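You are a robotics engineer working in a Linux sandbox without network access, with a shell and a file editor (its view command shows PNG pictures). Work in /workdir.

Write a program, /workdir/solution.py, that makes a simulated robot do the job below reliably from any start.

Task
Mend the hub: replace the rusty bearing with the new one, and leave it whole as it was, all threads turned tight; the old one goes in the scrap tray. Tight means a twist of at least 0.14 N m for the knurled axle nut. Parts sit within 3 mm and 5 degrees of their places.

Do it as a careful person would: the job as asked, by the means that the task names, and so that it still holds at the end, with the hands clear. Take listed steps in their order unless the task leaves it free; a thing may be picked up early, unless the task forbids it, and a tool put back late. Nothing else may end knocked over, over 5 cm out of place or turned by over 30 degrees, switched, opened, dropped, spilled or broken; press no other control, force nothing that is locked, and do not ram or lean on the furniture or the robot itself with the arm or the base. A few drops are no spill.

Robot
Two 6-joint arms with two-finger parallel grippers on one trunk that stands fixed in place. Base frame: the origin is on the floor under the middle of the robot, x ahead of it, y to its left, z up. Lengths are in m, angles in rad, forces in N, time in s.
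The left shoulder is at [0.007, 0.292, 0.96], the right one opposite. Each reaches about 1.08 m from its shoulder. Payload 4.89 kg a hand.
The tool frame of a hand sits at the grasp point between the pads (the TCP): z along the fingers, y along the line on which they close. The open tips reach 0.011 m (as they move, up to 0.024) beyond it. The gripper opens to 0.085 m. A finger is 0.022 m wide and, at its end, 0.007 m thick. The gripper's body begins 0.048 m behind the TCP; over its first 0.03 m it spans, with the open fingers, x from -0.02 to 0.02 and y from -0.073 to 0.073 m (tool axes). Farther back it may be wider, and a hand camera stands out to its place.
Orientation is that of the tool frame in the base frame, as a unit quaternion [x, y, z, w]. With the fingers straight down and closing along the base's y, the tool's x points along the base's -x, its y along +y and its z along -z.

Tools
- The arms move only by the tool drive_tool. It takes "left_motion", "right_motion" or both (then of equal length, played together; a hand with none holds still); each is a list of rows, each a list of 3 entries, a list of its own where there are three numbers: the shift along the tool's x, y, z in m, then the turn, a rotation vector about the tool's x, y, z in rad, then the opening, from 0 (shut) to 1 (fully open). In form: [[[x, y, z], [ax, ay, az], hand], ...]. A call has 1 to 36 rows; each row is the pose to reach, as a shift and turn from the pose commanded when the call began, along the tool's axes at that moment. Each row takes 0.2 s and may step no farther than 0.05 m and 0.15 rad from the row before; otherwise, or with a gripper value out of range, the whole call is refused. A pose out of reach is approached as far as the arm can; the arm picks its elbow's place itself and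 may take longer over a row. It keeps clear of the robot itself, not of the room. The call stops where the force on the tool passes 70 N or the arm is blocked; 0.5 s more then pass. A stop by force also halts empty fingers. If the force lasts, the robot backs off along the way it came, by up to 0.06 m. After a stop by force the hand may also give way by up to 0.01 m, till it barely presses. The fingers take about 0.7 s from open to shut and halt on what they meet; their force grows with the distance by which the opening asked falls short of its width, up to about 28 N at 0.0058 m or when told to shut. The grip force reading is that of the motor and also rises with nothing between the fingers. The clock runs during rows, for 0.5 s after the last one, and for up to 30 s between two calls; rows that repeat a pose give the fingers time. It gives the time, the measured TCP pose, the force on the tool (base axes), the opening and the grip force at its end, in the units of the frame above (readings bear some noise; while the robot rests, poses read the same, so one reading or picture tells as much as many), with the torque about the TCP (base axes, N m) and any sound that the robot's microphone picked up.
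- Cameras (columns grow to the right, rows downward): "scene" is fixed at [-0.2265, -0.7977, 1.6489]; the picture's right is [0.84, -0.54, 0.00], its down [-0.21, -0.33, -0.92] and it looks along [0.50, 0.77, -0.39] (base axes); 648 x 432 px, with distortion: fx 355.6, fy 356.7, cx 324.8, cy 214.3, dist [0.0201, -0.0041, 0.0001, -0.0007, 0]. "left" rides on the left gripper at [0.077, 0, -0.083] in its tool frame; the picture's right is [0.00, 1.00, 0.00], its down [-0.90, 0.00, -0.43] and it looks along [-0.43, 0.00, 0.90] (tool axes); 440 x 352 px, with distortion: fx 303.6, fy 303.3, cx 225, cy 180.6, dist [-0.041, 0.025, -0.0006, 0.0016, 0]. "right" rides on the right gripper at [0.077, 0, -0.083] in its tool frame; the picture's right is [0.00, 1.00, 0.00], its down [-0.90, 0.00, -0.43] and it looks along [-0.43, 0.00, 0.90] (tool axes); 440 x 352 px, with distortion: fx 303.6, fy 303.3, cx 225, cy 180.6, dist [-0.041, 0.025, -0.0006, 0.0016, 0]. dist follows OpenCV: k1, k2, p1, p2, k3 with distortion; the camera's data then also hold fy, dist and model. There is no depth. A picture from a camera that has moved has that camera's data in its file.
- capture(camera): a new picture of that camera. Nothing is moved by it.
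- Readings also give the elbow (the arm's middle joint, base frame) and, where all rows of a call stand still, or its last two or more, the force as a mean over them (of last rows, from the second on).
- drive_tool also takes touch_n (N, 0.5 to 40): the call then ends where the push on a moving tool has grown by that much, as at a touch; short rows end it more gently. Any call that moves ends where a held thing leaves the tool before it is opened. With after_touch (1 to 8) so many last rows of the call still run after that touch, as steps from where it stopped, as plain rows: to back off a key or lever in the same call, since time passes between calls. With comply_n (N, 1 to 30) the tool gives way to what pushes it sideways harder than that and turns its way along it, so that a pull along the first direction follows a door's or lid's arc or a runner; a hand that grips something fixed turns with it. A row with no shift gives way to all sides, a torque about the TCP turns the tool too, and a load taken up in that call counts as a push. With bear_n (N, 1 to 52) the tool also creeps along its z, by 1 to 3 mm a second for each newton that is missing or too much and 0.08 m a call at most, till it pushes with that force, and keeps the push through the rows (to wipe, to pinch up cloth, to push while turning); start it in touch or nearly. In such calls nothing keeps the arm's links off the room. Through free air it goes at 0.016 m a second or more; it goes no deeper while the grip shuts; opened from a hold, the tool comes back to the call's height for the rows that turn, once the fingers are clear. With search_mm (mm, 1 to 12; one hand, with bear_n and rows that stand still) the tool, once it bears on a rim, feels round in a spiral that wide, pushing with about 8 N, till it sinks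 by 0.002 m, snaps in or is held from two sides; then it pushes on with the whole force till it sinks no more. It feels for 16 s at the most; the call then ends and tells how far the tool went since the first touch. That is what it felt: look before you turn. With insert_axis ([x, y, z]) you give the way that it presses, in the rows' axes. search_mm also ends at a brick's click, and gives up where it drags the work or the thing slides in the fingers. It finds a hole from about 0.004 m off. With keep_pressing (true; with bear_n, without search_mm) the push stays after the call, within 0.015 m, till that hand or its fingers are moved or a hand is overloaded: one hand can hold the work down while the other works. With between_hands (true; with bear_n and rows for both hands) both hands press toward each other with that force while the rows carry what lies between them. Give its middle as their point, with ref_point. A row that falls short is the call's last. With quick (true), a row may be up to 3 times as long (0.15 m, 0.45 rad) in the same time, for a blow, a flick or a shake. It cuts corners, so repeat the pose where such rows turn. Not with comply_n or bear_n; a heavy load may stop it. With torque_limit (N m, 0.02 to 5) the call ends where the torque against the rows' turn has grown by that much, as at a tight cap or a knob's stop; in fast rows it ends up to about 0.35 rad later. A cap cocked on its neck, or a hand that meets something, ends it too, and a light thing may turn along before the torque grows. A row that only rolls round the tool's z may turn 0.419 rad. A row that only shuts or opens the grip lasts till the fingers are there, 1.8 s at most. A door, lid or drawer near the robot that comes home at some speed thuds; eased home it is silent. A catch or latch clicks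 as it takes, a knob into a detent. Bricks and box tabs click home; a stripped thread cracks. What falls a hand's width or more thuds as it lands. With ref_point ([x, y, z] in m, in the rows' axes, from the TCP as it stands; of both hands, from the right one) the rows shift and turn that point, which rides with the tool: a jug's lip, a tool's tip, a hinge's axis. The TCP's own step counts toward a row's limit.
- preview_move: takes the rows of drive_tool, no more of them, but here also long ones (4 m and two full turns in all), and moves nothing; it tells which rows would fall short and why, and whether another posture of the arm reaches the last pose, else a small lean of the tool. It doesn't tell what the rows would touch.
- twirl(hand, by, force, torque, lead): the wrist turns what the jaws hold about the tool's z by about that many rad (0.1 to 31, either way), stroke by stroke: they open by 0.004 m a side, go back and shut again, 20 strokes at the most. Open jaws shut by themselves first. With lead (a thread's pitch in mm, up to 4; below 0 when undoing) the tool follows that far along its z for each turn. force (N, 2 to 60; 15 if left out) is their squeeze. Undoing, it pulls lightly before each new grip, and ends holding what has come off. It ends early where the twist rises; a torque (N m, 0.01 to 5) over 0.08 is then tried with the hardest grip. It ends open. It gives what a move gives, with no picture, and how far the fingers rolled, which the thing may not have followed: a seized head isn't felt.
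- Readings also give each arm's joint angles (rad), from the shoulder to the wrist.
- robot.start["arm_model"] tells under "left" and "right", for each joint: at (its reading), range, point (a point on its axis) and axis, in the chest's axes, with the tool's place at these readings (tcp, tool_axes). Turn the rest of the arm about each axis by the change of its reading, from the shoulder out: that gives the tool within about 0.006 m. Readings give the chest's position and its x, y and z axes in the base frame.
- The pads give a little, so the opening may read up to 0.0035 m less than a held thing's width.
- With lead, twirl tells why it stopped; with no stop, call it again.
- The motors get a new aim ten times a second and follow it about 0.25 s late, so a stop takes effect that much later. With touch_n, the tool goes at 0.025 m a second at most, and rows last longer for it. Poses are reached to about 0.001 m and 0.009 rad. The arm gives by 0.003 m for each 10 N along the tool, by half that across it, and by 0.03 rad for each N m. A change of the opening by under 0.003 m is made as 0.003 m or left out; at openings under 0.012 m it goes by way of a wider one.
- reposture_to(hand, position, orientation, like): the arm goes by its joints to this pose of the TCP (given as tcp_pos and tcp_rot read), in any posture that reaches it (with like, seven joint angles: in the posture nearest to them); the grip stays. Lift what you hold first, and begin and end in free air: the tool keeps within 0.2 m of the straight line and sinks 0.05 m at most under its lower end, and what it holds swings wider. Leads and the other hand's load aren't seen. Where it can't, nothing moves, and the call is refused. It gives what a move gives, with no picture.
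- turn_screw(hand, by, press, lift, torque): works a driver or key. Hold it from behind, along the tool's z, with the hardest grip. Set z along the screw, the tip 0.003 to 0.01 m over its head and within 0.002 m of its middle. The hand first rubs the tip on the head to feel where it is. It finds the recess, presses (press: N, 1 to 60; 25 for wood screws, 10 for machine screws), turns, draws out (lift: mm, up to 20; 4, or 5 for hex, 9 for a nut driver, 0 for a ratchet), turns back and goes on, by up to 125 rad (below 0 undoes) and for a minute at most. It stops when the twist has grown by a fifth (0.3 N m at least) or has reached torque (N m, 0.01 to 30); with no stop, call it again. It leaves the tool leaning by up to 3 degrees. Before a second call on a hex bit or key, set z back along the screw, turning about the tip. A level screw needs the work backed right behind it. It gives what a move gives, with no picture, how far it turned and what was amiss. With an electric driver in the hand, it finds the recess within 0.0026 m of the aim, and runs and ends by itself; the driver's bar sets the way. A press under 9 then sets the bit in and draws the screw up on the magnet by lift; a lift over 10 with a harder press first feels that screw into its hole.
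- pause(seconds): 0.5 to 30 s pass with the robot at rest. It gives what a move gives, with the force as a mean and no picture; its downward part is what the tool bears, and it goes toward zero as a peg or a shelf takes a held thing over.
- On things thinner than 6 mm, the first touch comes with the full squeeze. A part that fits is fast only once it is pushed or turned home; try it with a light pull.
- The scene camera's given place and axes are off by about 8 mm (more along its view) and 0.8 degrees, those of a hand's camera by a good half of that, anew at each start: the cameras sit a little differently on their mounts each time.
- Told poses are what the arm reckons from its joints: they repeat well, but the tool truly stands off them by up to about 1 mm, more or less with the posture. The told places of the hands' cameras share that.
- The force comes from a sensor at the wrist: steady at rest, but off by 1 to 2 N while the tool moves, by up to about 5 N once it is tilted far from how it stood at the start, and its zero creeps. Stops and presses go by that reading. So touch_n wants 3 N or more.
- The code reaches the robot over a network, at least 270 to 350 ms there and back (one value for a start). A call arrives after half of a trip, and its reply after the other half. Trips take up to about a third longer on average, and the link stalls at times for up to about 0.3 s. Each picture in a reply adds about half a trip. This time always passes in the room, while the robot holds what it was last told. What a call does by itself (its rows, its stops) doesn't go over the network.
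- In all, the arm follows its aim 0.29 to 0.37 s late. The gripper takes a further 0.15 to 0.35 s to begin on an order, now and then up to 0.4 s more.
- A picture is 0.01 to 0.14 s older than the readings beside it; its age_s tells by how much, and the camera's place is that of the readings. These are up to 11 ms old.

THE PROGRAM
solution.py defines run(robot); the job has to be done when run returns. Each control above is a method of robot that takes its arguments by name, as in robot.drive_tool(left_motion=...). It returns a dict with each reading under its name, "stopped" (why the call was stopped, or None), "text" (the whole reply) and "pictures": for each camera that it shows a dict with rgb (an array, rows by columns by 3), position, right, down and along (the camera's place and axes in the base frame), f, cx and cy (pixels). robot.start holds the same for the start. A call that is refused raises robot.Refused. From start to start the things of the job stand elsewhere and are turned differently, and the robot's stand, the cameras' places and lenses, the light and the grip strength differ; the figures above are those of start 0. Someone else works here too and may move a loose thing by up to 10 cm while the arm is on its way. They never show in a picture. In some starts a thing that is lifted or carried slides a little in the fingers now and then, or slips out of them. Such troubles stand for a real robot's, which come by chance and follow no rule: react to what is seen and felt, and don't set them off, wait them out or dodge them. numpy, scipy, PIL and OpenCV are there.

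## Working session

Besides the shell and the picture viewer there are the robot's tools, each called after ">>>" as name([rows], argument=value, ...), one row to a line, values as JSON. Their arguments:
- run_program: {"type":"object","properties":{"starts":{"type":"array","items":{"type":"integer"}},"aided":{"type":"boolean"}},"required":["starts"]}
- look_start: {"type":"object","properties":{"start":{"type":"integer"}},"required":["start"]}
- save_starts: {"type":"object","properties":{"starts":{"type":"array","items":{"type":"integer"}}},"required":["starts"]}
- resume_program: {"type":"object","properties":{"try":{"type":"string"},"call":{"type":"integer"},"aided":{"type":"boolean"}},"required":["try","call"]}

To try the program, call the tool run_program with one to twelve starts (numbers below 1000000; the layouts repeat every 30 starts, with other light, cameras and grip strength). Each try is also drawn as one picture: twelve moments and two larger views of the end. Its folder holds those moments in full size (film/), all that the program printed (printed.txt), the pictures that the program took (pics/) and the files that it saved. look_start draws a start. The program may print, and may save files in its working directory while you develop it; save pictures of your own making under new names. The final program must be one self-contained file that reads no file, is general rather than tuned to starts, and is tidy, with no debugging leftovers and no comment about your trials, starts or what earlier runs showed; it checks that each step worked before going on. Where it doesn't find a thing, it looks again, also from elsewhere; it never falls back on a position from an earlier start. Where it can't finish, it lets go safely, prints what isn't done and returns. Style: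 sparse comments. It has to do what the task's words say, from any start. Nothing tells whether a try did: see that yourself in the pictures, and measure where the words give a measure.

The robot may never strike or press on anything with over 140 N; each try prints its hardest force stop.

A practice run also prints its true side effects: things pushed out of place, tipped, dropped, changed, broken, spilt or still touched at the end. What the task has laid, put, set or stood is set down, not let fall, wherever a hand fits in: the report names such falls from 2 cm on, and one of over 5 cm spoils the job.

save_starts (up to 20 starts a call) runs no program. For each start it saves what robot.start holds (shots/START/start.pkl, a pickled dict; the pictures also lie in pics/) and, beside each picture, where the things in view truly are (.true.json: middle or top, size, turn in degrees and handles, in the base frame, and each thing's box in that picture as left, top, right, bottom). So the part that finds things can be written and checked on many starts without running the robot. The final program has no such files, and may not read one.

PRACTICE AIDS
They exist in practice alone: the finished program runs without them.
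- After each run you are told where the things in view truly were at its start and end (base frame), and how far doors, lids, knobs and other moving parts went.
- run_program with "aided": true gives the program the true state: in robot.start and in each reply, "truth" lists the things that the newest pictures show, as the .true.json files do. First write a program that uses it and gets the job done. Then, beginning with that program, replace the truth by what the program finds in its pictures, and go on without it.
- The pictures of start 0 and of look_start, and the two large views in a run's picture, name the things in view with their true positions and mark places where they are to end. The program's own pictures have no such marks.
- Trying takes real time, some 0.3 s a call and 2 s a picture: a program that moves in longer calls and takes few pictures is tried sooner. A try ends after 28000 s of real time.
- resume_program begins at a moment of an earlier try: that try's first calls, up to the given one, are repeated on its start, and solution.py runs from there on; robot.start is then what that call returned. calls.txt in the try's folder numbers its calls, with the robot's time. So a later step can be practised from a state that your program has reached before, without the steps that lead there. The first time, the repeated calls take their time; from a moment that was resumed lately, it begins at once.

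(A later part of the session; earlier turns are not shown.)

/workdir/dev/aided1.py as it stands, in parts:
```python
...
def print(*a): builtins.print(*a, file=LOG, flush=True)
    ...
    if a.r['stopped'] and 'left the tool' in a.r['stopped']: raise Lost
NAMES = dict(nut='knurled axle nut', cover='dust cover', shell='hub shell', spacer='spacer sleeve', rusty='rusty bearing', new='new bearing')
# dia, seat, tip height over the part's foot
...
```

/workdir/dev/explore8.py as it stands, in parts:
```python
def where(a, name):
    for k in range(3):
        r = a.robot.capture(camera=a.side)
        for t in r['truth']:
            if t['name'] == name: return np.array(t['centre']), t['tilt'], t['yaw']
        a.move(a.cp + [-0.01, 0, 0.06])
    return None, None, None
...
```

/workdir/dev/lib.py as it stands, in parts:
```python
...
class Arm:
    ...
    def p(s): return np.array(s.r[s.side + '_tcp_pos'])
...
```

```bash
cd /workdir; cut -c1-230 runs/014_start14/log.txt | sed -n '3,20p'; grep -E "knurled|^torque|^regrip" runs/014_start*/log.txt | sed -E "s/'size.*'yaw'/yaw/; s/\{'name': 'knurled axle nut', //; s/runs.014_//; s/.log.txt//" | cut -c1-170 | grep -vE "0.998\]|0.997\]|0.999\]"
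```

```text
tw t 113.7 p [0.6398, -0.1101, 1.0073] q [0.996, -0.087, -0.001, -0.002] F [0.1, 0.6, 0.1] T [-0.09, 0.02, 0.0] w 0.044 g 0.1
    > fingers rolled: -12.409
    > strokes: 6
tw t 177.2 p [0.64, -0.1098, 1.0119] q [0.996, -0.087, -0.007, 0.006] F [0.3, 0.1, 0.4] T [-0.02, 0.06, 0.0] w 0.044 g 0.0
    > fingers rolled: -12.566
    > strokes: 5
tw t 241.1 p [0.6401, -0.1096, 1.0149] q [0.996, -0.088, -0.004, 0.011] F [0.2, 0.0, 0.3] T [0.02, 0.03, -0.01] w 0.044 g 0.0
    > fingers rolled: -12.566
    > strokes: 5
tw t 311.7 p [0.6401, -0.1102, 1.0173] q [-0.552, 0.834, -0.004, -0.013] F [-0.1, -0.3, 0.8] T [0.05, -0.01, 0.01] w 0.0435 g 0.0
    > fingers rolled: -7.662
    > strokes: 7
down nut slide 0.0096
grip cover t 338.6 p [0.6399, -0.1102, 0.9911] q [0.003, 1.0, -0.001, 0.001] F [0.1, 0.1, 0.7] T [-0.04, -0.01, 0.0] w 0.0367 g 36.7
down cover slide 0.0
grip shell t 361.4 p [0.64, -0.1103, 0.982] q [-0.002, 1.0, 0.002, 0.001] F [-0.4, 0.4, 3.1] T [-0.09, -0.03, 0.0] w 0.0421 g 36.6
down shell slide 0.0006
grip spacer t 382.7 p [0.6401, -0.1102, 0.9562] q [0.002, 1.0, 0.002, 0.001] F [0.6, 0.2, 0.9] T [0.01, 0.08, 0.01] w 0.0189 g 36.5
start14:'centre': [0.64, -0.11, 0.987], yaw: 57.0, 'tilt': 0, 'foot_top_z': [0.98, 0.994]}
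start14:'centre': [0.64, -0.11, 0.986], yaw: -155.0, 'tilt': 0, 'foot_top_z': [0.979, 0.993]}
start14:regrip t 815.5 p [0.6399, -0.1099, 1.0028] q [0.001, 1.0, 0.0, 0.0] F [0.6, -1.2, 0.6] T [0.07, 0.09, -0.01] w 0.0289 g 36.7
start14:torque t 816.9 p [0.6399, -0.1099, 1.0028] q [0.003, 1.0, 0.0, 0.0] F [0.6, -0.9, 0.8] T [0.12, 0.09, -0.11] w 0.0289 g 36.5
start15:'centre': [0.64, -0.11, 0.987], yaw: 143.0, 'tilt': 0, 'foot_top_z': [0.98, 0.994]}
start15:'centre': [0.64, -0.11, 0.986], yaw: -82.0, 'tilt': 0, 'foot_top_z': [0.979, 0.993]}
start15:regrip t 794.8 p [0.6406, -0.1094, 1.0031] q [0.0, 1.0, -0.002, 0.0] F [-0.2, 1.3, 1.0] T [0.15, -0.06, 0.0] w 0.0288 g 43.2
start15:torque t 799.0 p [0.6402, -0.1095, 1.0031] q [0.045, 0.999, 0.0, 0.001] F [-0.3, -0.7, 0.4] T [0.1, -0.04, -0.01] w 0.028 g 43.9
start31:'centre': [0.59, -0.11, 0.987], yaw: 141.0, 'tilt': 0, 'foot_top_z': [0.98, 0.994]}
start31:'centre': [0.59, -0.11, 0.986], yaw: -82.0, 'tilt': 0, 'foot_top_z': [0.979, 0.993]}
start31:regrip t 783.0 p [0.5899, -0.1099, 1.0029] q [0.0, 1.0, 0.003, -0.002] F [0.1, -0.3, -0.8] T [-0.01, 0.02, 0.0] w 0.0288 g 44.0
start31:torque t 784.5 p [0.5899, -0.1099, 1.0029] q [0.004, 1.0, 0.003, -0.002] F [-0.2, -0.1, -0.7] T [0.02, -0.05, -0.11] w 0.0288 g 43.9
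start35:'centre': [0.69, -0.11, 0.987], yaw: 135.0, 'tilt': 0, 'foot_top_z': [0.98, 0.994]}
start35:'centre': [0.69, -0.11, 0.986], yaw: -89.0, 'tilt': 0, 'foot_top_z': [0.979, 0.993]}
start35:regrip t 773.8 p [0.6904, -0.11, 1.0035] q [0.003, 1.0, -0.001, 0.001] F [1.0, 0.9, 0.6] T [0.02, 0.15, -0.02] w 0.0288 g 29.7
start35:torque t 775.2 p [0.6904, -0.11, 1.0035] q [0.006, 1.0, -0.001, 0.001] F [0.7, 0.1, 0.5] T [0.03, 0.13, -0.12] w 0.0288 g 29.9
start45:'centre': [0.64, -0.11, 0.987], yaw: 144.0, 'tilt': 0, 'foot_top_z': [0.98, 0.994]}
start45:'centre': [0.64, -0.11, 0.986], yaw: -88.0, 'tilt': 0, 'foot_top_z': [0.979, 0.993]}
start45:regrip t 732.2 p [0.6397, -0.1101, 1.0035] q [-0.001, 1.0, -0.001, 0.0] F [-0.7, -1.0, 0.8] T [0.03, -0.04, -0.02] w 0.0288 g 43.0
start45:torque t 733.5 p [0.6397, -0.11, 1.0035] q [0.003, 1.0, -0.001, 0.0] F [-0.7, -0.5, 0.8] T [0.04, -0.03, -0.1] w 0.0288 g 42.8
start46:'centre': [0.54, -0.16, 0.987], yaw: 128.0, 'tilt': 0, 'foot_top_z': [0.98, 0.994]}
start46:'centre': [0.54, -0.16, 0.986], yaw: -83.0, 'tilt': 0, 'foot_top_z': [0.979, 0.993]}
start46:regrip t 769.4 p [0.5399, -0.1602, 1.0029] q [-0.001, 1.0, -0.002, 0.001] F [0.3, -0.8, 0.2] T [0.05, 0.04, -0.02] w 0.0289 g 44.8
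start46:torque t 774.7 p [0.5398, -0.1601, 1.0029] q [0.065, 0.998, 0.0, 0.0] F [0.5, -0.8, 0.0] T [0.09, 0.1, -0.11] w 0.0281 g 45.3
start50:'centre': [0.64, -0.11, 0.987], yaw: 130.0, 'tilt': 0, 'foot_top_z': [0.98, 0.994]}
start50:'centre': [0.64, -0.11, 0.986], yaw: -83.0, 'tilt': 0, 'foot_top_z': [0.979, 0.993]}
start50:regrip t 752.7 p [0.6403, -0.1099, 1.0028] q [-0.001, 1.0, 0.001, 0.0] F [-1.1, -1.2, -1.0] T [0.12, -0.13, -0.02] w 0.0288 g 41.2
start50:torque t 754.1 p [0.6403, -0.1099, 1.0028] q [0.003, 1.0, 0.001, 0.0] F [-0.9, -1.1, -1.0] T [0.15, -0.1, -0.12] w 0.0288 g 42.1
start56:'centre': [0.739, -0.11, 0.987], yaw: 129.0, 'tilt': 0, 'foot_top_z': [0.98, 0.994]}
start56:'centre': [0.739, -0.11, 0.986], yaw: -83.0, 'tilt': 0, 'foot_top_z': [0.979, 0.993]}
start56:regrip t 793.2 p [0.74, -0.1098, 1.0032] q [0.003, 1.0, 0.002, -0.002] F [1.1, 1.3, -1.3] T [-0.01, 0.16, 0.01] w 0.0288 g 35.2
start56:torque t 794.8 p [0.74, -0.1098, 1.0032] q [0.011, 1.0, 0.002, -0.002] F [1.1, 0.3, -1.5] T [0.01, 0.17, -0.12] w 0.0288 g 34.6
start58:'centre': [0.59, -0.11, 0.987], yaw: 141.0, 'tilt': 0, 'foot_top_z': [0.98, 0.994]}
start58:'centre': [0.59, -0.11, 0.986], yaw: -81.0, 'tilt': 0, 'foot_top_z': [0.979, 0.993]}
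start58:regrip t 756.4 p [0.5898, -0.1107, 1.0034] q [0.001, 1.0, -0.003, 0.002] F [-0.4, -1.4, 0.9] T [-0.15, -0.05, 0.0] w 0.0283 g 34.0
start58:torque t 759.4 p [0.5898, -0.1108, 1.0034] q [0.036, 0.999, -0.003, 0.001] F [-0.1, 0.4, -0.1] T [-0.05, 0.02, -0.02] w 0.0279 g 33.6
```

```bash
cd /workdir; cat > dev/shots.py <<'E'
import pickle, sys, numpy as np, cv2
def load(d): return pickle.load(open(d + '/shots.pkl', 'rb'))
def sheet(ims, cols, out, scale=1.0, tags=None):
    ims = [cv2.resize(np.ascontiguousarray(i), None, fx=scale, fy=scale, interpolation=cv2.INTER_AREA if scale < 1 else cv2.INTER_CUBIC) for i in ims]
    h = max(i.shape[0] for i in ims); w = max(i.shape[1] for i in ims)
    S = np.zeros((h * ((len(ims) + cols - 1) // cols), w * cols, 3), np.uint8)
    for k, i in enumerate(ims):
        if tags: cv2.putText(i, str(tags[k]), (3, 12), cv2.FONT_HERSHEY_SIMPLEX, 0.4, (255, 255, 0), 1)
        S[k // cols * h:k // cols * h + i.shape[0], k % cols * w:k % cols * w + i.shape[1]] = i
    cv2.imwrite(out, S[..., ::-1])
if __name__ == '__main__':
    S = load(sys.argv[1]); idx = eval(sys.argv[2]) if len(sys.argv) > 2 else range(len(S))
    sheet([S[i]['pic']['rgb'] for i in idx], int(sys.argv[3]), '/tmp/s.png', float(sys.argv[4]), ['%d %s' % (i, S[i]['tag']) for i in idx])
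    print(len(S), [(i, s['tag']) for i, s in enumerate(S)])
E
python3 dev/shots.py runs/014_start31 "range(24)" 4 0.9
```

```text
56 [(0, 'overview'), (1, 'cal'), (2, 'cal'), (3, 'cal'), (4, 'cal'), (5, 'cal'), (6, 'cal'), (7, 'cal'), (8, 'cal'), (9, 'cal'), (10, 'cal'), (11, 'before nut'), (12, 'lifted nut'), (13, 'before cover'), (14, 'gripped cover'), (15, 'lifted cover'), (16, 'before shell'), (17, 'gripped shell'), (18, 'lifted shell'), (19, 'before spacer'), (20, 'gripped spacer'), (21, 'lifted spacer'), (22, 'before rusty'), (23, 'gripped rusty'), (24, 'lifted rusty'), (25, 'in tray'), (26, 'table new'), (27, 'near new'), (28, 'picked new'), (29, 'hover new'), (30, 'after new'), (31, 'table spacer'), (32, 'near spacer'), (33, 'picked spacer'), (34, 'hover spacer'), (35, 'after spacer'), (36, 'table shell'), (37, 'near shell'), (38, 'picked shell'), (39, 'hover shell'), (40, 'after shell'), (41, 'table cover'), (42, 'near cover'), (43, 'picked cover'), (44, 'hover cover'), (45, 'after cover'), (46, 'table nut'), (47, 'near nut'), (48, 'picked nut'), (49, 'hover nut'), (50, 'nut on'), (51, 'nut on'), (52, 'nut tw'), (53, 'nut tw'), (54, 'nut tw'), (55, 'done')]
```

View /tmp/s.png

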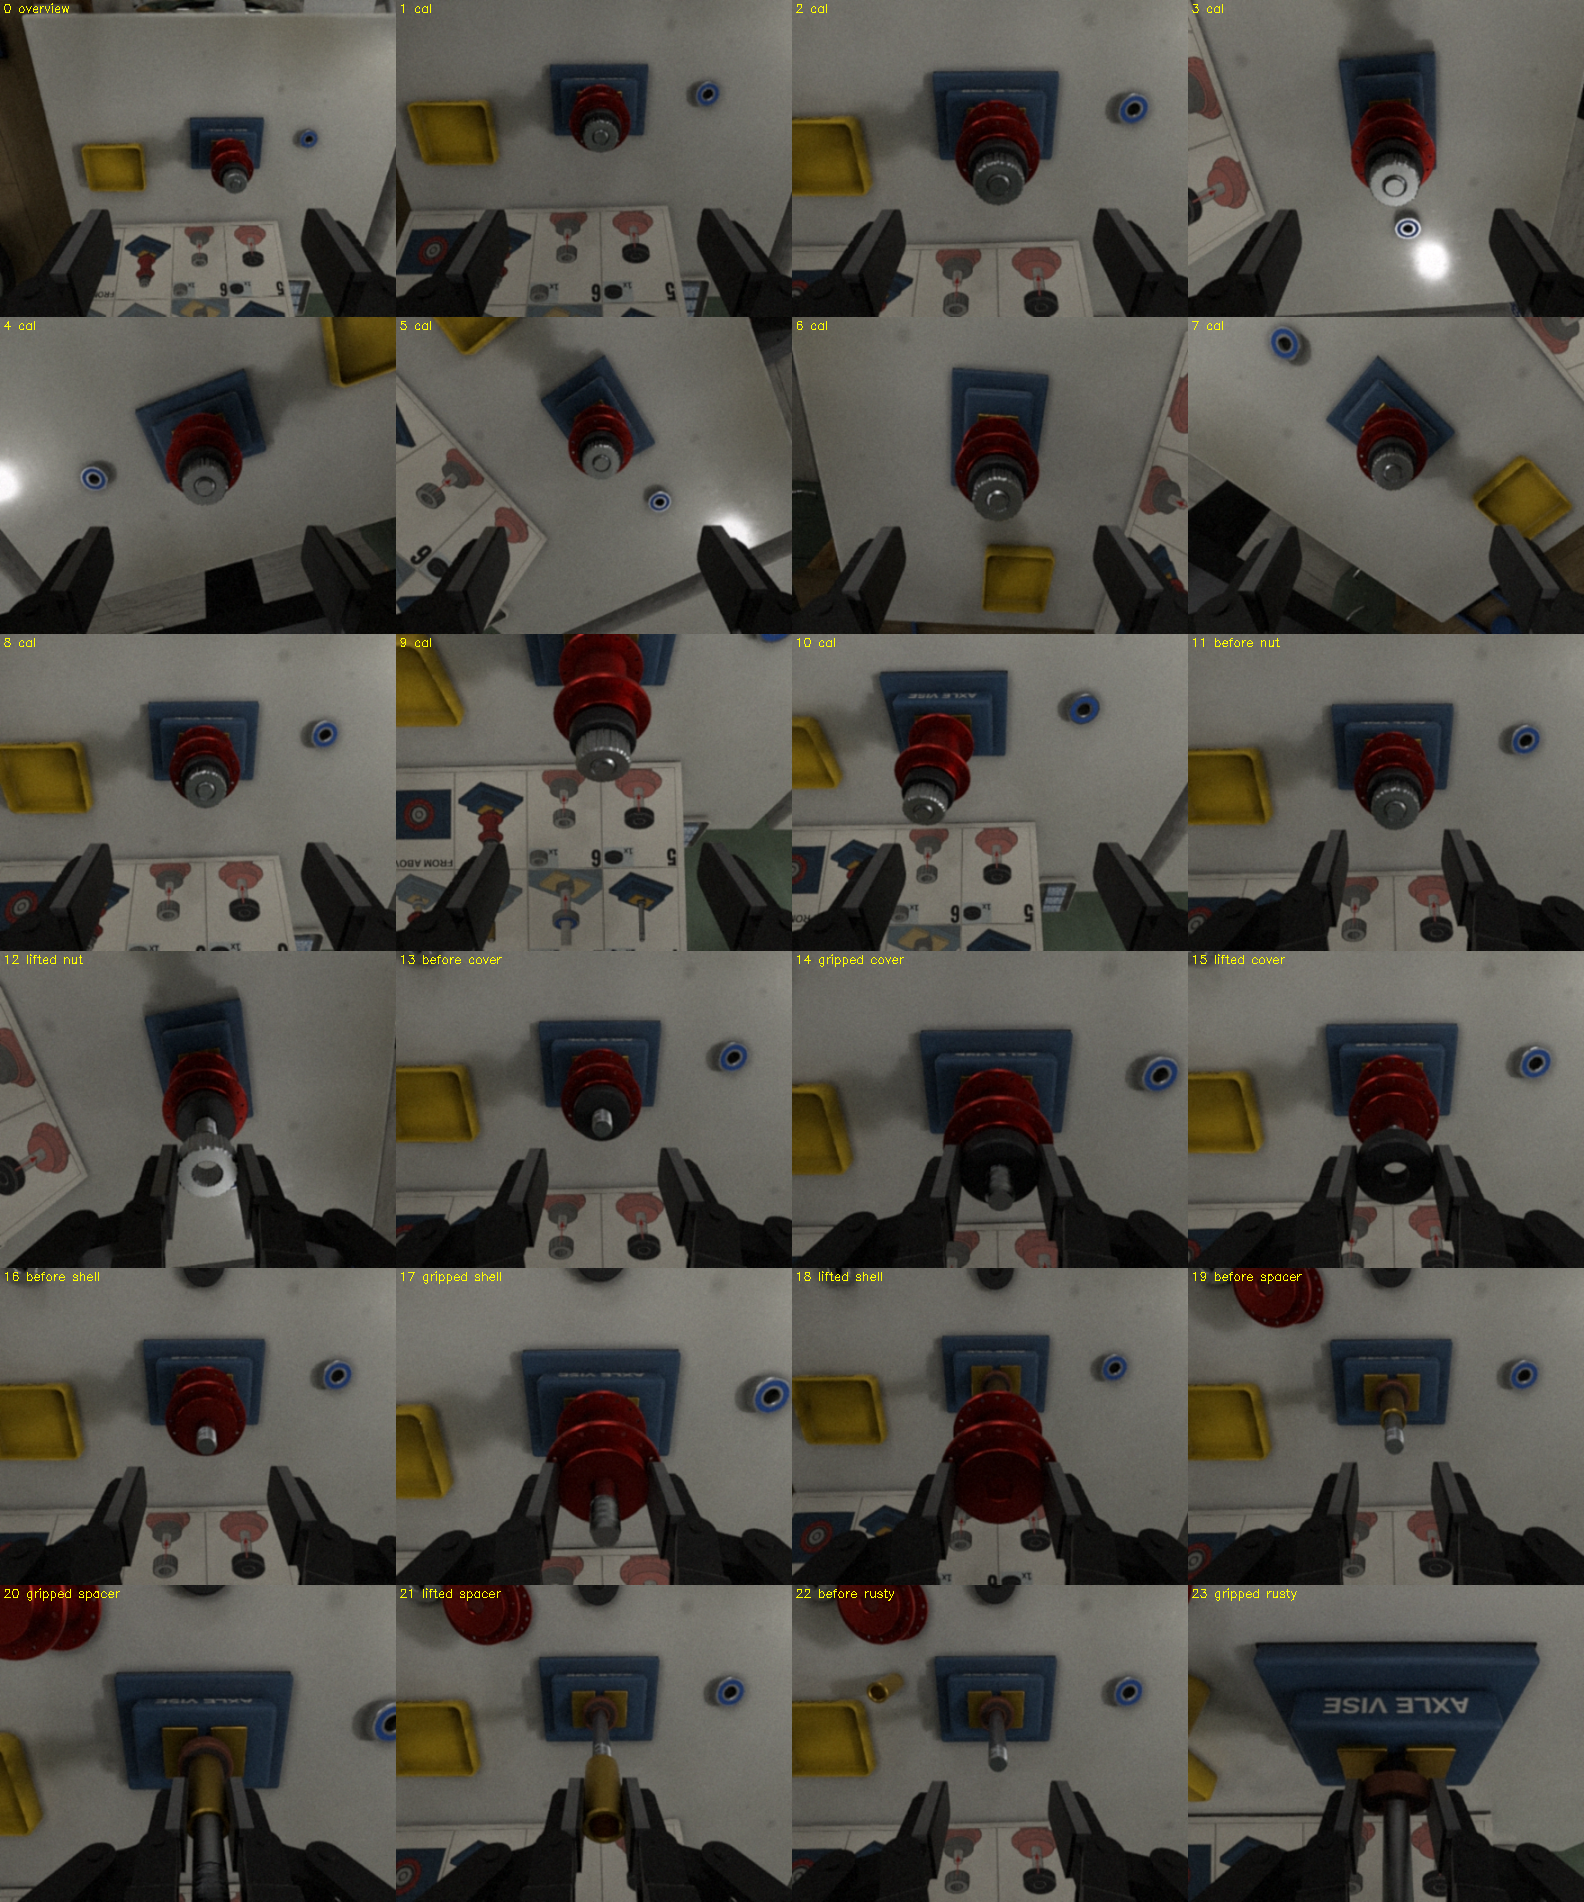

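```bash
cd /workdir; python3 dev/shots.py runs/014_start31 "list(range(24,50))+[50,55]" 4 0.9 >/dev/null
```

```text
(no output)
```

View /tmp/s.png

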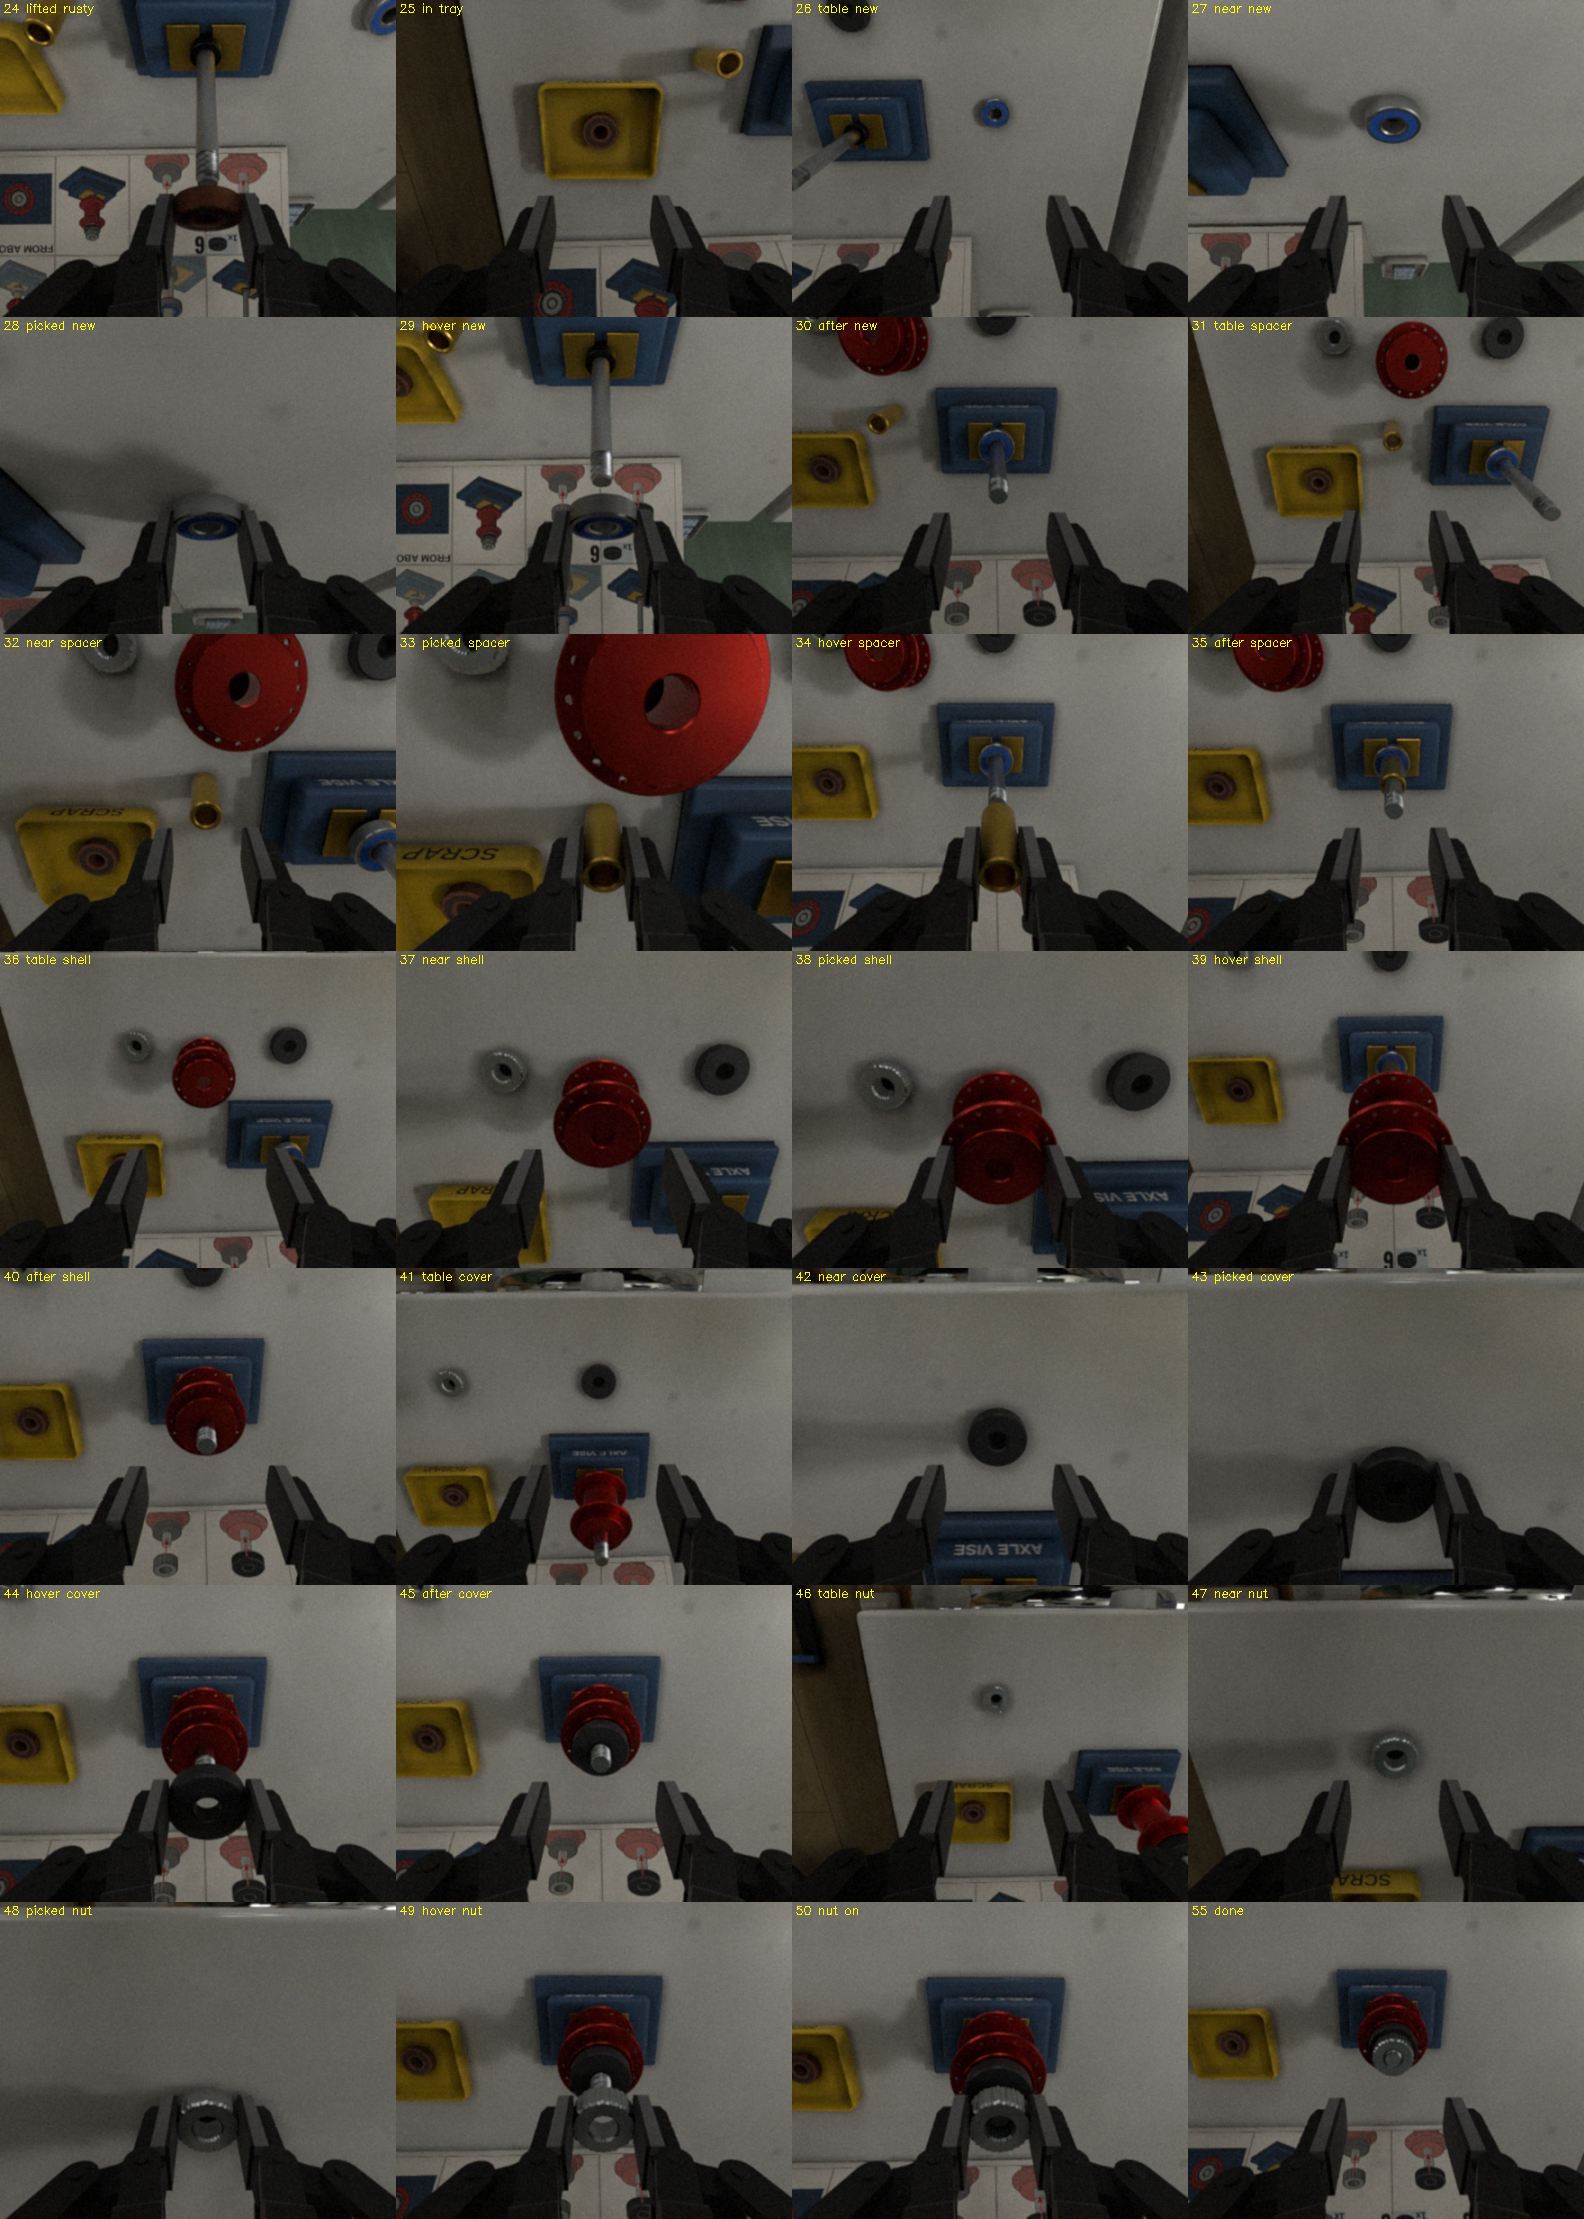

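```bash
cd /workdir; cat > /tmp/z.py <<'E'
import sys; sys.path.insert(0,'dev')
from shots import *
S=load('runs/014_start31'); T=load('runs/014_start50')
def c(S,i,x,y,w=200,h=200,g=1.0):
    im=S[i]['pic']['rgb'][y:y+h,x:x+w].astype(float)
    return np.clip(255*(im/255)**0.7*g,0,255).astype(np.uint8)
sheet([c(T,2,125,50),c(T,9,125,0),c(T,6,125,40),c(T,22,125,40),c(T,20,125,60),c(T,24,125,0)],3,'/tmp/s.png',2.7)
E
python3 /tmp/z.py
```

```text
(no output)
```

View /tmp/s.png

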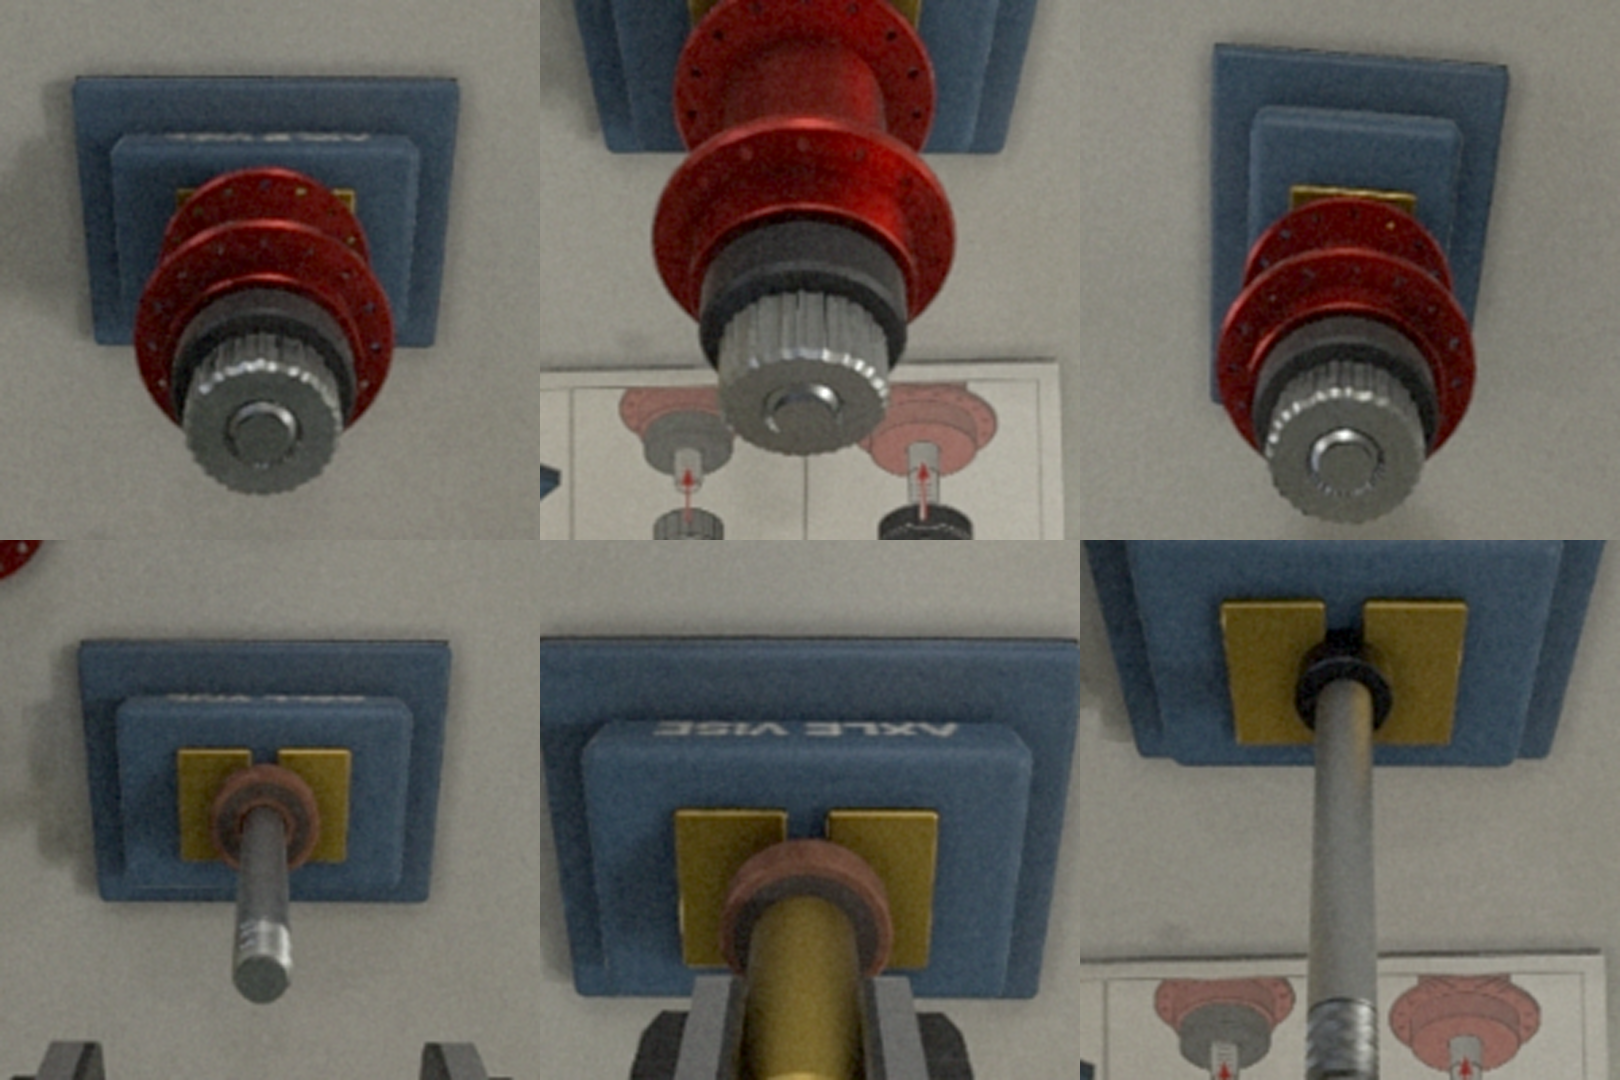

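```bash
cd /workdir; mkdir -p src; cat > src/a_model.py <<'E'
"""Replace the rusty bearing of a hub that stands in an axle vise."""
from dataclasses import dataclass, replace

import cv2
import numpy as np
from scipy.optimize import least_squares
from scipy.spatial.transform import Rotation

X, Y, Z = np.eye(3)
FLAT = np.array([1.0, 1.0, 0.0])


def spin(vector):
    return Rotation.from_rotvec(vector).as_matrix()


def unit(v):
    return v / np.maximum(np.linalg.norm(v, axis=-1, keepdims=True), 1e-12)


# ---------------------------------------------------------------- shapes

@dataclass(frozen=True)
class Shape:
    """Cylinders (radius, z0, z1) and boxes (x0, x1, y0, y1, z0, z1) in one body."""
    name: str
    colour: str
    cylinders: tuple = ()
    boxes: tuple = ()
    bore: float = 0.0
    seat: float = 0.0    # of its foot on the axle, over the vise's foot
    width: float = 0.0   # where it is gripped
    depth: float = 0.0   # of the finger tips under its top

    @property
    def height(self):
        return max(solid[-1] for solid in self.cylinders + self.boxes)

    @property
    def radius(self):
        return max([c[0] for c in self.cylinders] + [np.hypot(b[1], b[3]) for b in self.boxes])


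def box(x, y, z0, z1):
    return (-x / 2, x / 2, -y / 2, y / 2, z0, z1)


NUT = Shape('axle nut', 'steel', ((0.0143, 0, 0.014),), bore=0.0065, seat=0.129, width=0.029, depth=0.012)
COVER = Shape('dust cover', 'black', ((0.0185, 0, 0.011),), bore=0.007, seat=0.117, width=0.037, depth=0.009)
SHELL = Shape('hub shell', 'red', ((0.021, 0, 0.009), (0.029, 0.008, 0.011), (0.018, 0.011, 0.058),
                                   (0.029, 0.058, 0.061), (0.021, 0.061, 0.07)),
              bore=0.007, seat=0.047, width=0.042, depth=0.0075)
SPACER = Shape('spacer sleeve', 'yellow', ((0.0095, 0, 0.05),), bore=0.007, seat=0.056, width=0.019, depth=0.023)
RUSTY = Shape('rusty bearing', 'brown', ((0.016, 0, 0.01),), bore=0.007, seat=0.046, width=0.032, depth=0.0095)
NEW = replace(RUSTY, name='new bearing', colour='seal')
VISE = Shape('axle vise', 'blue', boxes=(box(0.09, 0.12, 0, 0.012), box(0.06, 0.09, 0.012, 0.034)))
AXLE = Shape('axle', 'steel', ((0.01, 0.038, 0.046), (0.006, 0.046, 0.145)), (box(0.036, 0.052, 0.034, 0.038),))
TRAY = Shape('scrap tray', 'yellow', boxes=(box(0.085, 0.1, 0, 0.022),))


@dataclass(eq=False)
class Body:
    shape: Shape
    foot: np.ndarray
    rot: np.ndarray

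    @property
    def axis(self):
        return self.rot[:, 2]

    @property
    def middle(self):
        return self.foot + self.axis * self.shape.height / 2

    def distance(self, points):
        """Signed distance of points from the surface."""
        x, y, z = np.moveaxis((points - self.foot) @ self.rot, -1, 0)
        r = np.hypot(x, y)
        gaps = [(r - radius, np.maximum(z0 - z, z - z1)) for radius, z0, z1 in self.shape.cylinders]
        gaps += [(np.maximum(x0 - x, x - x1), np.maximum(y0 - y, y - y1), np.maximum(z0 - z, z - z1))
                 for x0, x1, y0, y1, z0, z1 in self.shape.boxes]
        return np.min([np.linalg.norm(np.maximum(g, 0), axis=0) + np.minimum(np.max(g, axis=0), 0)
                       for g in gaps], axis=0)

    def hit(self, eye, points):
        """Where the rays from the eye through the points enter the body, 1 being at the point."""
        o = (eye - self.foot) @ self.rot
        d = (points - eye) @ self.rot + 1e-12
        spans = []
        for radius, z0, z1 in self.shape.cylinders:
            a, b = (d[..., :2] ** 2).sum(-1), d[..., :2] @ o[:2]
            root = b * b - a * (o[:2] @ o[:2] - radius ** 2)
            half = np.sign(root) * np.sqrt(np.abs(root))
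            ends = (z0 - o[2]) / d[..., 2], (z1 - o[2]) / d[..., 2]
            spans.append((np.maximum((-b - half) / a, np.minimum(*ends)),
                          np.minimum((-b + half) / a, np.maximum(*ends))))
        for solid in self.shape.boxes:
            ends = (np.array(solid[::2]) - o) / d, (np.array(solid[1::2]) - o) / d
            spans.append((np.minimum(*ends).max(-1), np.maximum(*ends).min(-1)))
        return np.min([np.where((near < far) & (far > 0), near, np.inf) for near, far in spans], axis=0)

    def outline(self, eye):
        """Points of the outline as seen from the eye, and the way outward at each."""
        o = (eye - self.foot) @ self.rot
        points, along = [], []
        for radius, z0, z1 in self.shape.cylinders:
            ring = circle(int(radius * 3500) + 12)
            for z in (z0, z1):
                points.append(ring * radius + Z * z)
                along.append(np.cross(Z, ring))
            graze = np.arccos(radius / max(radius, np.hypot(o[0], o[1])))
            zs = np.arange(z0 + 0.001, z1, 0.002)
            for a in np.arctan2(o[1], o[0]) + np.array([graze, -graze]):
                points.append(spin(Z * a)[:, 0] * radius + np.outer(zs, Z))
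                along.append(np.tile(Z, (len(zs), 1)))
        for solid in self.shape.boxes:
            limits = np.reshape(solid, (3, 2))
            for k in range(3):
                steps = np.arange(limits[k, 0] + 0.006, limits[k, 1] - 0.005, 0.003)
                grid = np.meshgrid(*[steps if i == k else limits[i] for i in range(3)])
                points.append(np.stack(grid, -1).reshape(-1, 3))
                along.append(np.tile(np.eye(3)[k], (len(points[-1]), 1)))
        points = np.vstack(points) @ self.rot.T + self.foot
        side = unit(np.cross(np.vstack(along) @ self.rot.T, points - eye))
        ahead, behind = (np.isfinite(self.hit(eye, points + s * side)) for s in (5e-5, -5e-5))
        keep = ahead != behind
        return points[keep], (side * np.where(ahead, -1, 1)[:, None])[keep]


def circle(n):
    a = np.arange(n) * 2 * np.pi / n
    return np.stack([np.cos(a), np.sin(a), 0 * a], -1)
E
cat > /tmp/t1.py <<'E'
import sys; sys.path.insert(0,'dev')
from shots import *
exec(open('src/a_model.py').read())
S=load('runs/014_start50')
s=S[2]; print({k:v for k,v in s['pic'].items() if k!='rgb'}, s['p'], s['q'])
R=Rotation.from_quat(s['q']).as_matrix(); p=s['pic']
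print(R.T@(np.array(p['position'])-s['p']), R.T@p['along'])
for i in (9,10,27): print(S[i]['pic']['age_s'], S[i]['pic']['position'], S[i]['p'], Rotation.from_quat(S[i]['q']).as_matrix().T@(np.array(S[i]['pic']['position'])-S[i]['p']))
E
python3 /tmp/t1.py
```

```text
{'position': array([ 0.5643, -0.1087,  1.1234]), 'right': array([5.e-04, 1.e+00, 5.e-04]), 'down': array([ 9.026e-01, -7.000e-04,  4.304e-01]), 'along': array([ 4.304e-01,  2.000e-04, -9.026e-01]), 'f': 303.6, 'cx': 225.0, 'cy': 180.6, 'fy': 303.3, 'dist': array([-0.041 ,  0.025 , -0.0006,  0.0016,  0.    ]), 'model': 'radial', 'age_s': 0.016} [0.6401, -0.1099, 1.0395] [0.0, 1.0, 0.0, -0.001]
[ 0.07596765  0.0012     -0.08374823] [-4.32204337e-01  2.00000000e-04  9.01737396e-01]
0.046 [ 0.5315 -0.1091  1.0797] [0.6396, -0.11, 1.0496] [ 0.07565424  0.00101756 -0.08287238]
0.023 [ 0.5126 -0.0588  1.1169] [0.6097, -0.0602, 1.0604] [ 0.07581289  0.00129292 -0.08290569]
0.029 [0.5197 0.0195 0.9555] [0.6284, 0.0183, 0.926] [ 0.07663513  0.00092649 -0.0825444 ]
```

```bash
cd /workdir; cat > /tmp/t1.py <<'E'
import sys; sys.path.insert(0,'dev')
from shots import *
exec(open('src/a_model.py').read())
np.set_printoptions(precision=4,suppress=True)
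for d in ('014_start50','014_start31','014_start46'):
  S=load('runs/'+d)
  for i in (2,3,4,6,7,9,23):
    s=S[i];p=s['pic'];R=Rotation.from_quat(s['q']).as_matrix()
    print(d,i,R.T@(np.array(p['position'])-s['p']), R.T@p['along'], R.T@p['right'], p['f'],p['cx'])
E
python3 /tmp/t1.py
```

```text
014_start50 2 [ 0.076   0.0012 -0.0837] [-0.4322  0.0002  0.9017] [-0.0005  1.     -0.0005] 303.6 225.0
014_start50 3 [ 0.0757 -0.0008 -0.0834] [-0.4314 -0.0014  0.9022] [0.0004 1.     0.0017] 303.6 225.0
014_start50 4 [ 0.0774 -0.0013 -0.0835] [-0.4303  0.0003  0.9027] [-0.0007  1.     -0.0006] 303.6 225.0
014_start50 6 [ 0.0778  0.0012 -0.0832] [-0.4298  0.0014  0.903 ] [ 0.0002  1.     -0.0015] 303.6 225.0
014_start50 7 [ 0.0784 -0.0002 -0.0832] [-0.43    0.0002  0.9029] [-0.0008  1.     -0.0005] 303.6 225.0
014_start50 9 [ 0.0757  0.001  -0.0829] [-0.4309  0.0006  0.9025] [-0.0013  1.     -0.0012] 303.6 225.0
014_start50 23 [ 0.0761  0.0007 -0.0828] [-0.4307 -0.0002  0.9025] [-0.0004  1.     -0.    ] 303.6 225.0
014_start31 2 [ 0.0771 -0.0011 -0.0832] [-0.4319 -0.0008  0.9019] [0.0006 1.     0.001 ] 303.6 225.0
014_start31 3 [ 0.0777 -0.     -0.0834] [-0.4282  0.0003  0.9037] [ 0.      1.     -0.0002] 303.6 225.0
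014_start31 4 [ 0.0769  0.0013 -0.0832] [-0.4282 -0.0004  0.9038] [-0.0024  1.     -0.0006] 303.6 225.0
014_start31 6 [ 0.0755 -0.0004 -0.0833] [-0.4318 -0.      0.902 ] [0. 1. 0.] 303.6 225.0
014_start31 7 [ 0.0761  0.0008 -0.0836] [-0.4301  0.0007  0.9028] [-0.0003  1.     -0.0009] 303.6 225.0
014_start31 9 [ 0.0768 -0.0013 -0.0832] [-0.4316 -0.0006  0.9022] [0.0007 1.     0.0009] 303.6 225.0
014_start31 23 [ 0.0769 -0.0011 -0.0836] [-0.43   -0.0008  0.9028] [0.0004 1.     0.0011] 303.6 225.0
014_start46 2 [ 0.077  -0.0011 -0.0834] [-0.4307  0.0011  0.9025] [-0.0005  1.     -0.0016] 303.6 225.0
014_start46 3 [ 0.078   0.0004 -0.0832] [-0.4321 -0.0015  0.9019] [-0.0028  1.      0.0005] 303.6 225.0
014_start46 4 [ 0.0772  0.0012 -0.0833] [-0.4305 -0.0019  0.9025] [-0.0027  1.      0.0009] 303.6 225.0
014_start46 6 [ 0.0759 -0.0005 -0.0835] [-0.4288  0.003   0.9034] [ 0.0023  1.     -0.0022] 303.6 225.0
014_start46 7 [ 0.0757  0.0004 -0.0835] [-0.4282 -0.0005  0.9037] [0.0012 1.     0.0012] 303.6 225.0
014_start46 9 [ 0.0771 -0.0011 -0.0836] [-0.4307  0.0021  0.9025] [ 0.0007  1.     -0.002 ] 303.6 225.0
014_start46 23 [ 0.077  -0.0011 -0.0836] [-0.4293  0.001   0.9032] [-0.0002  1.     -0.0011] 303.6 225.0
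```

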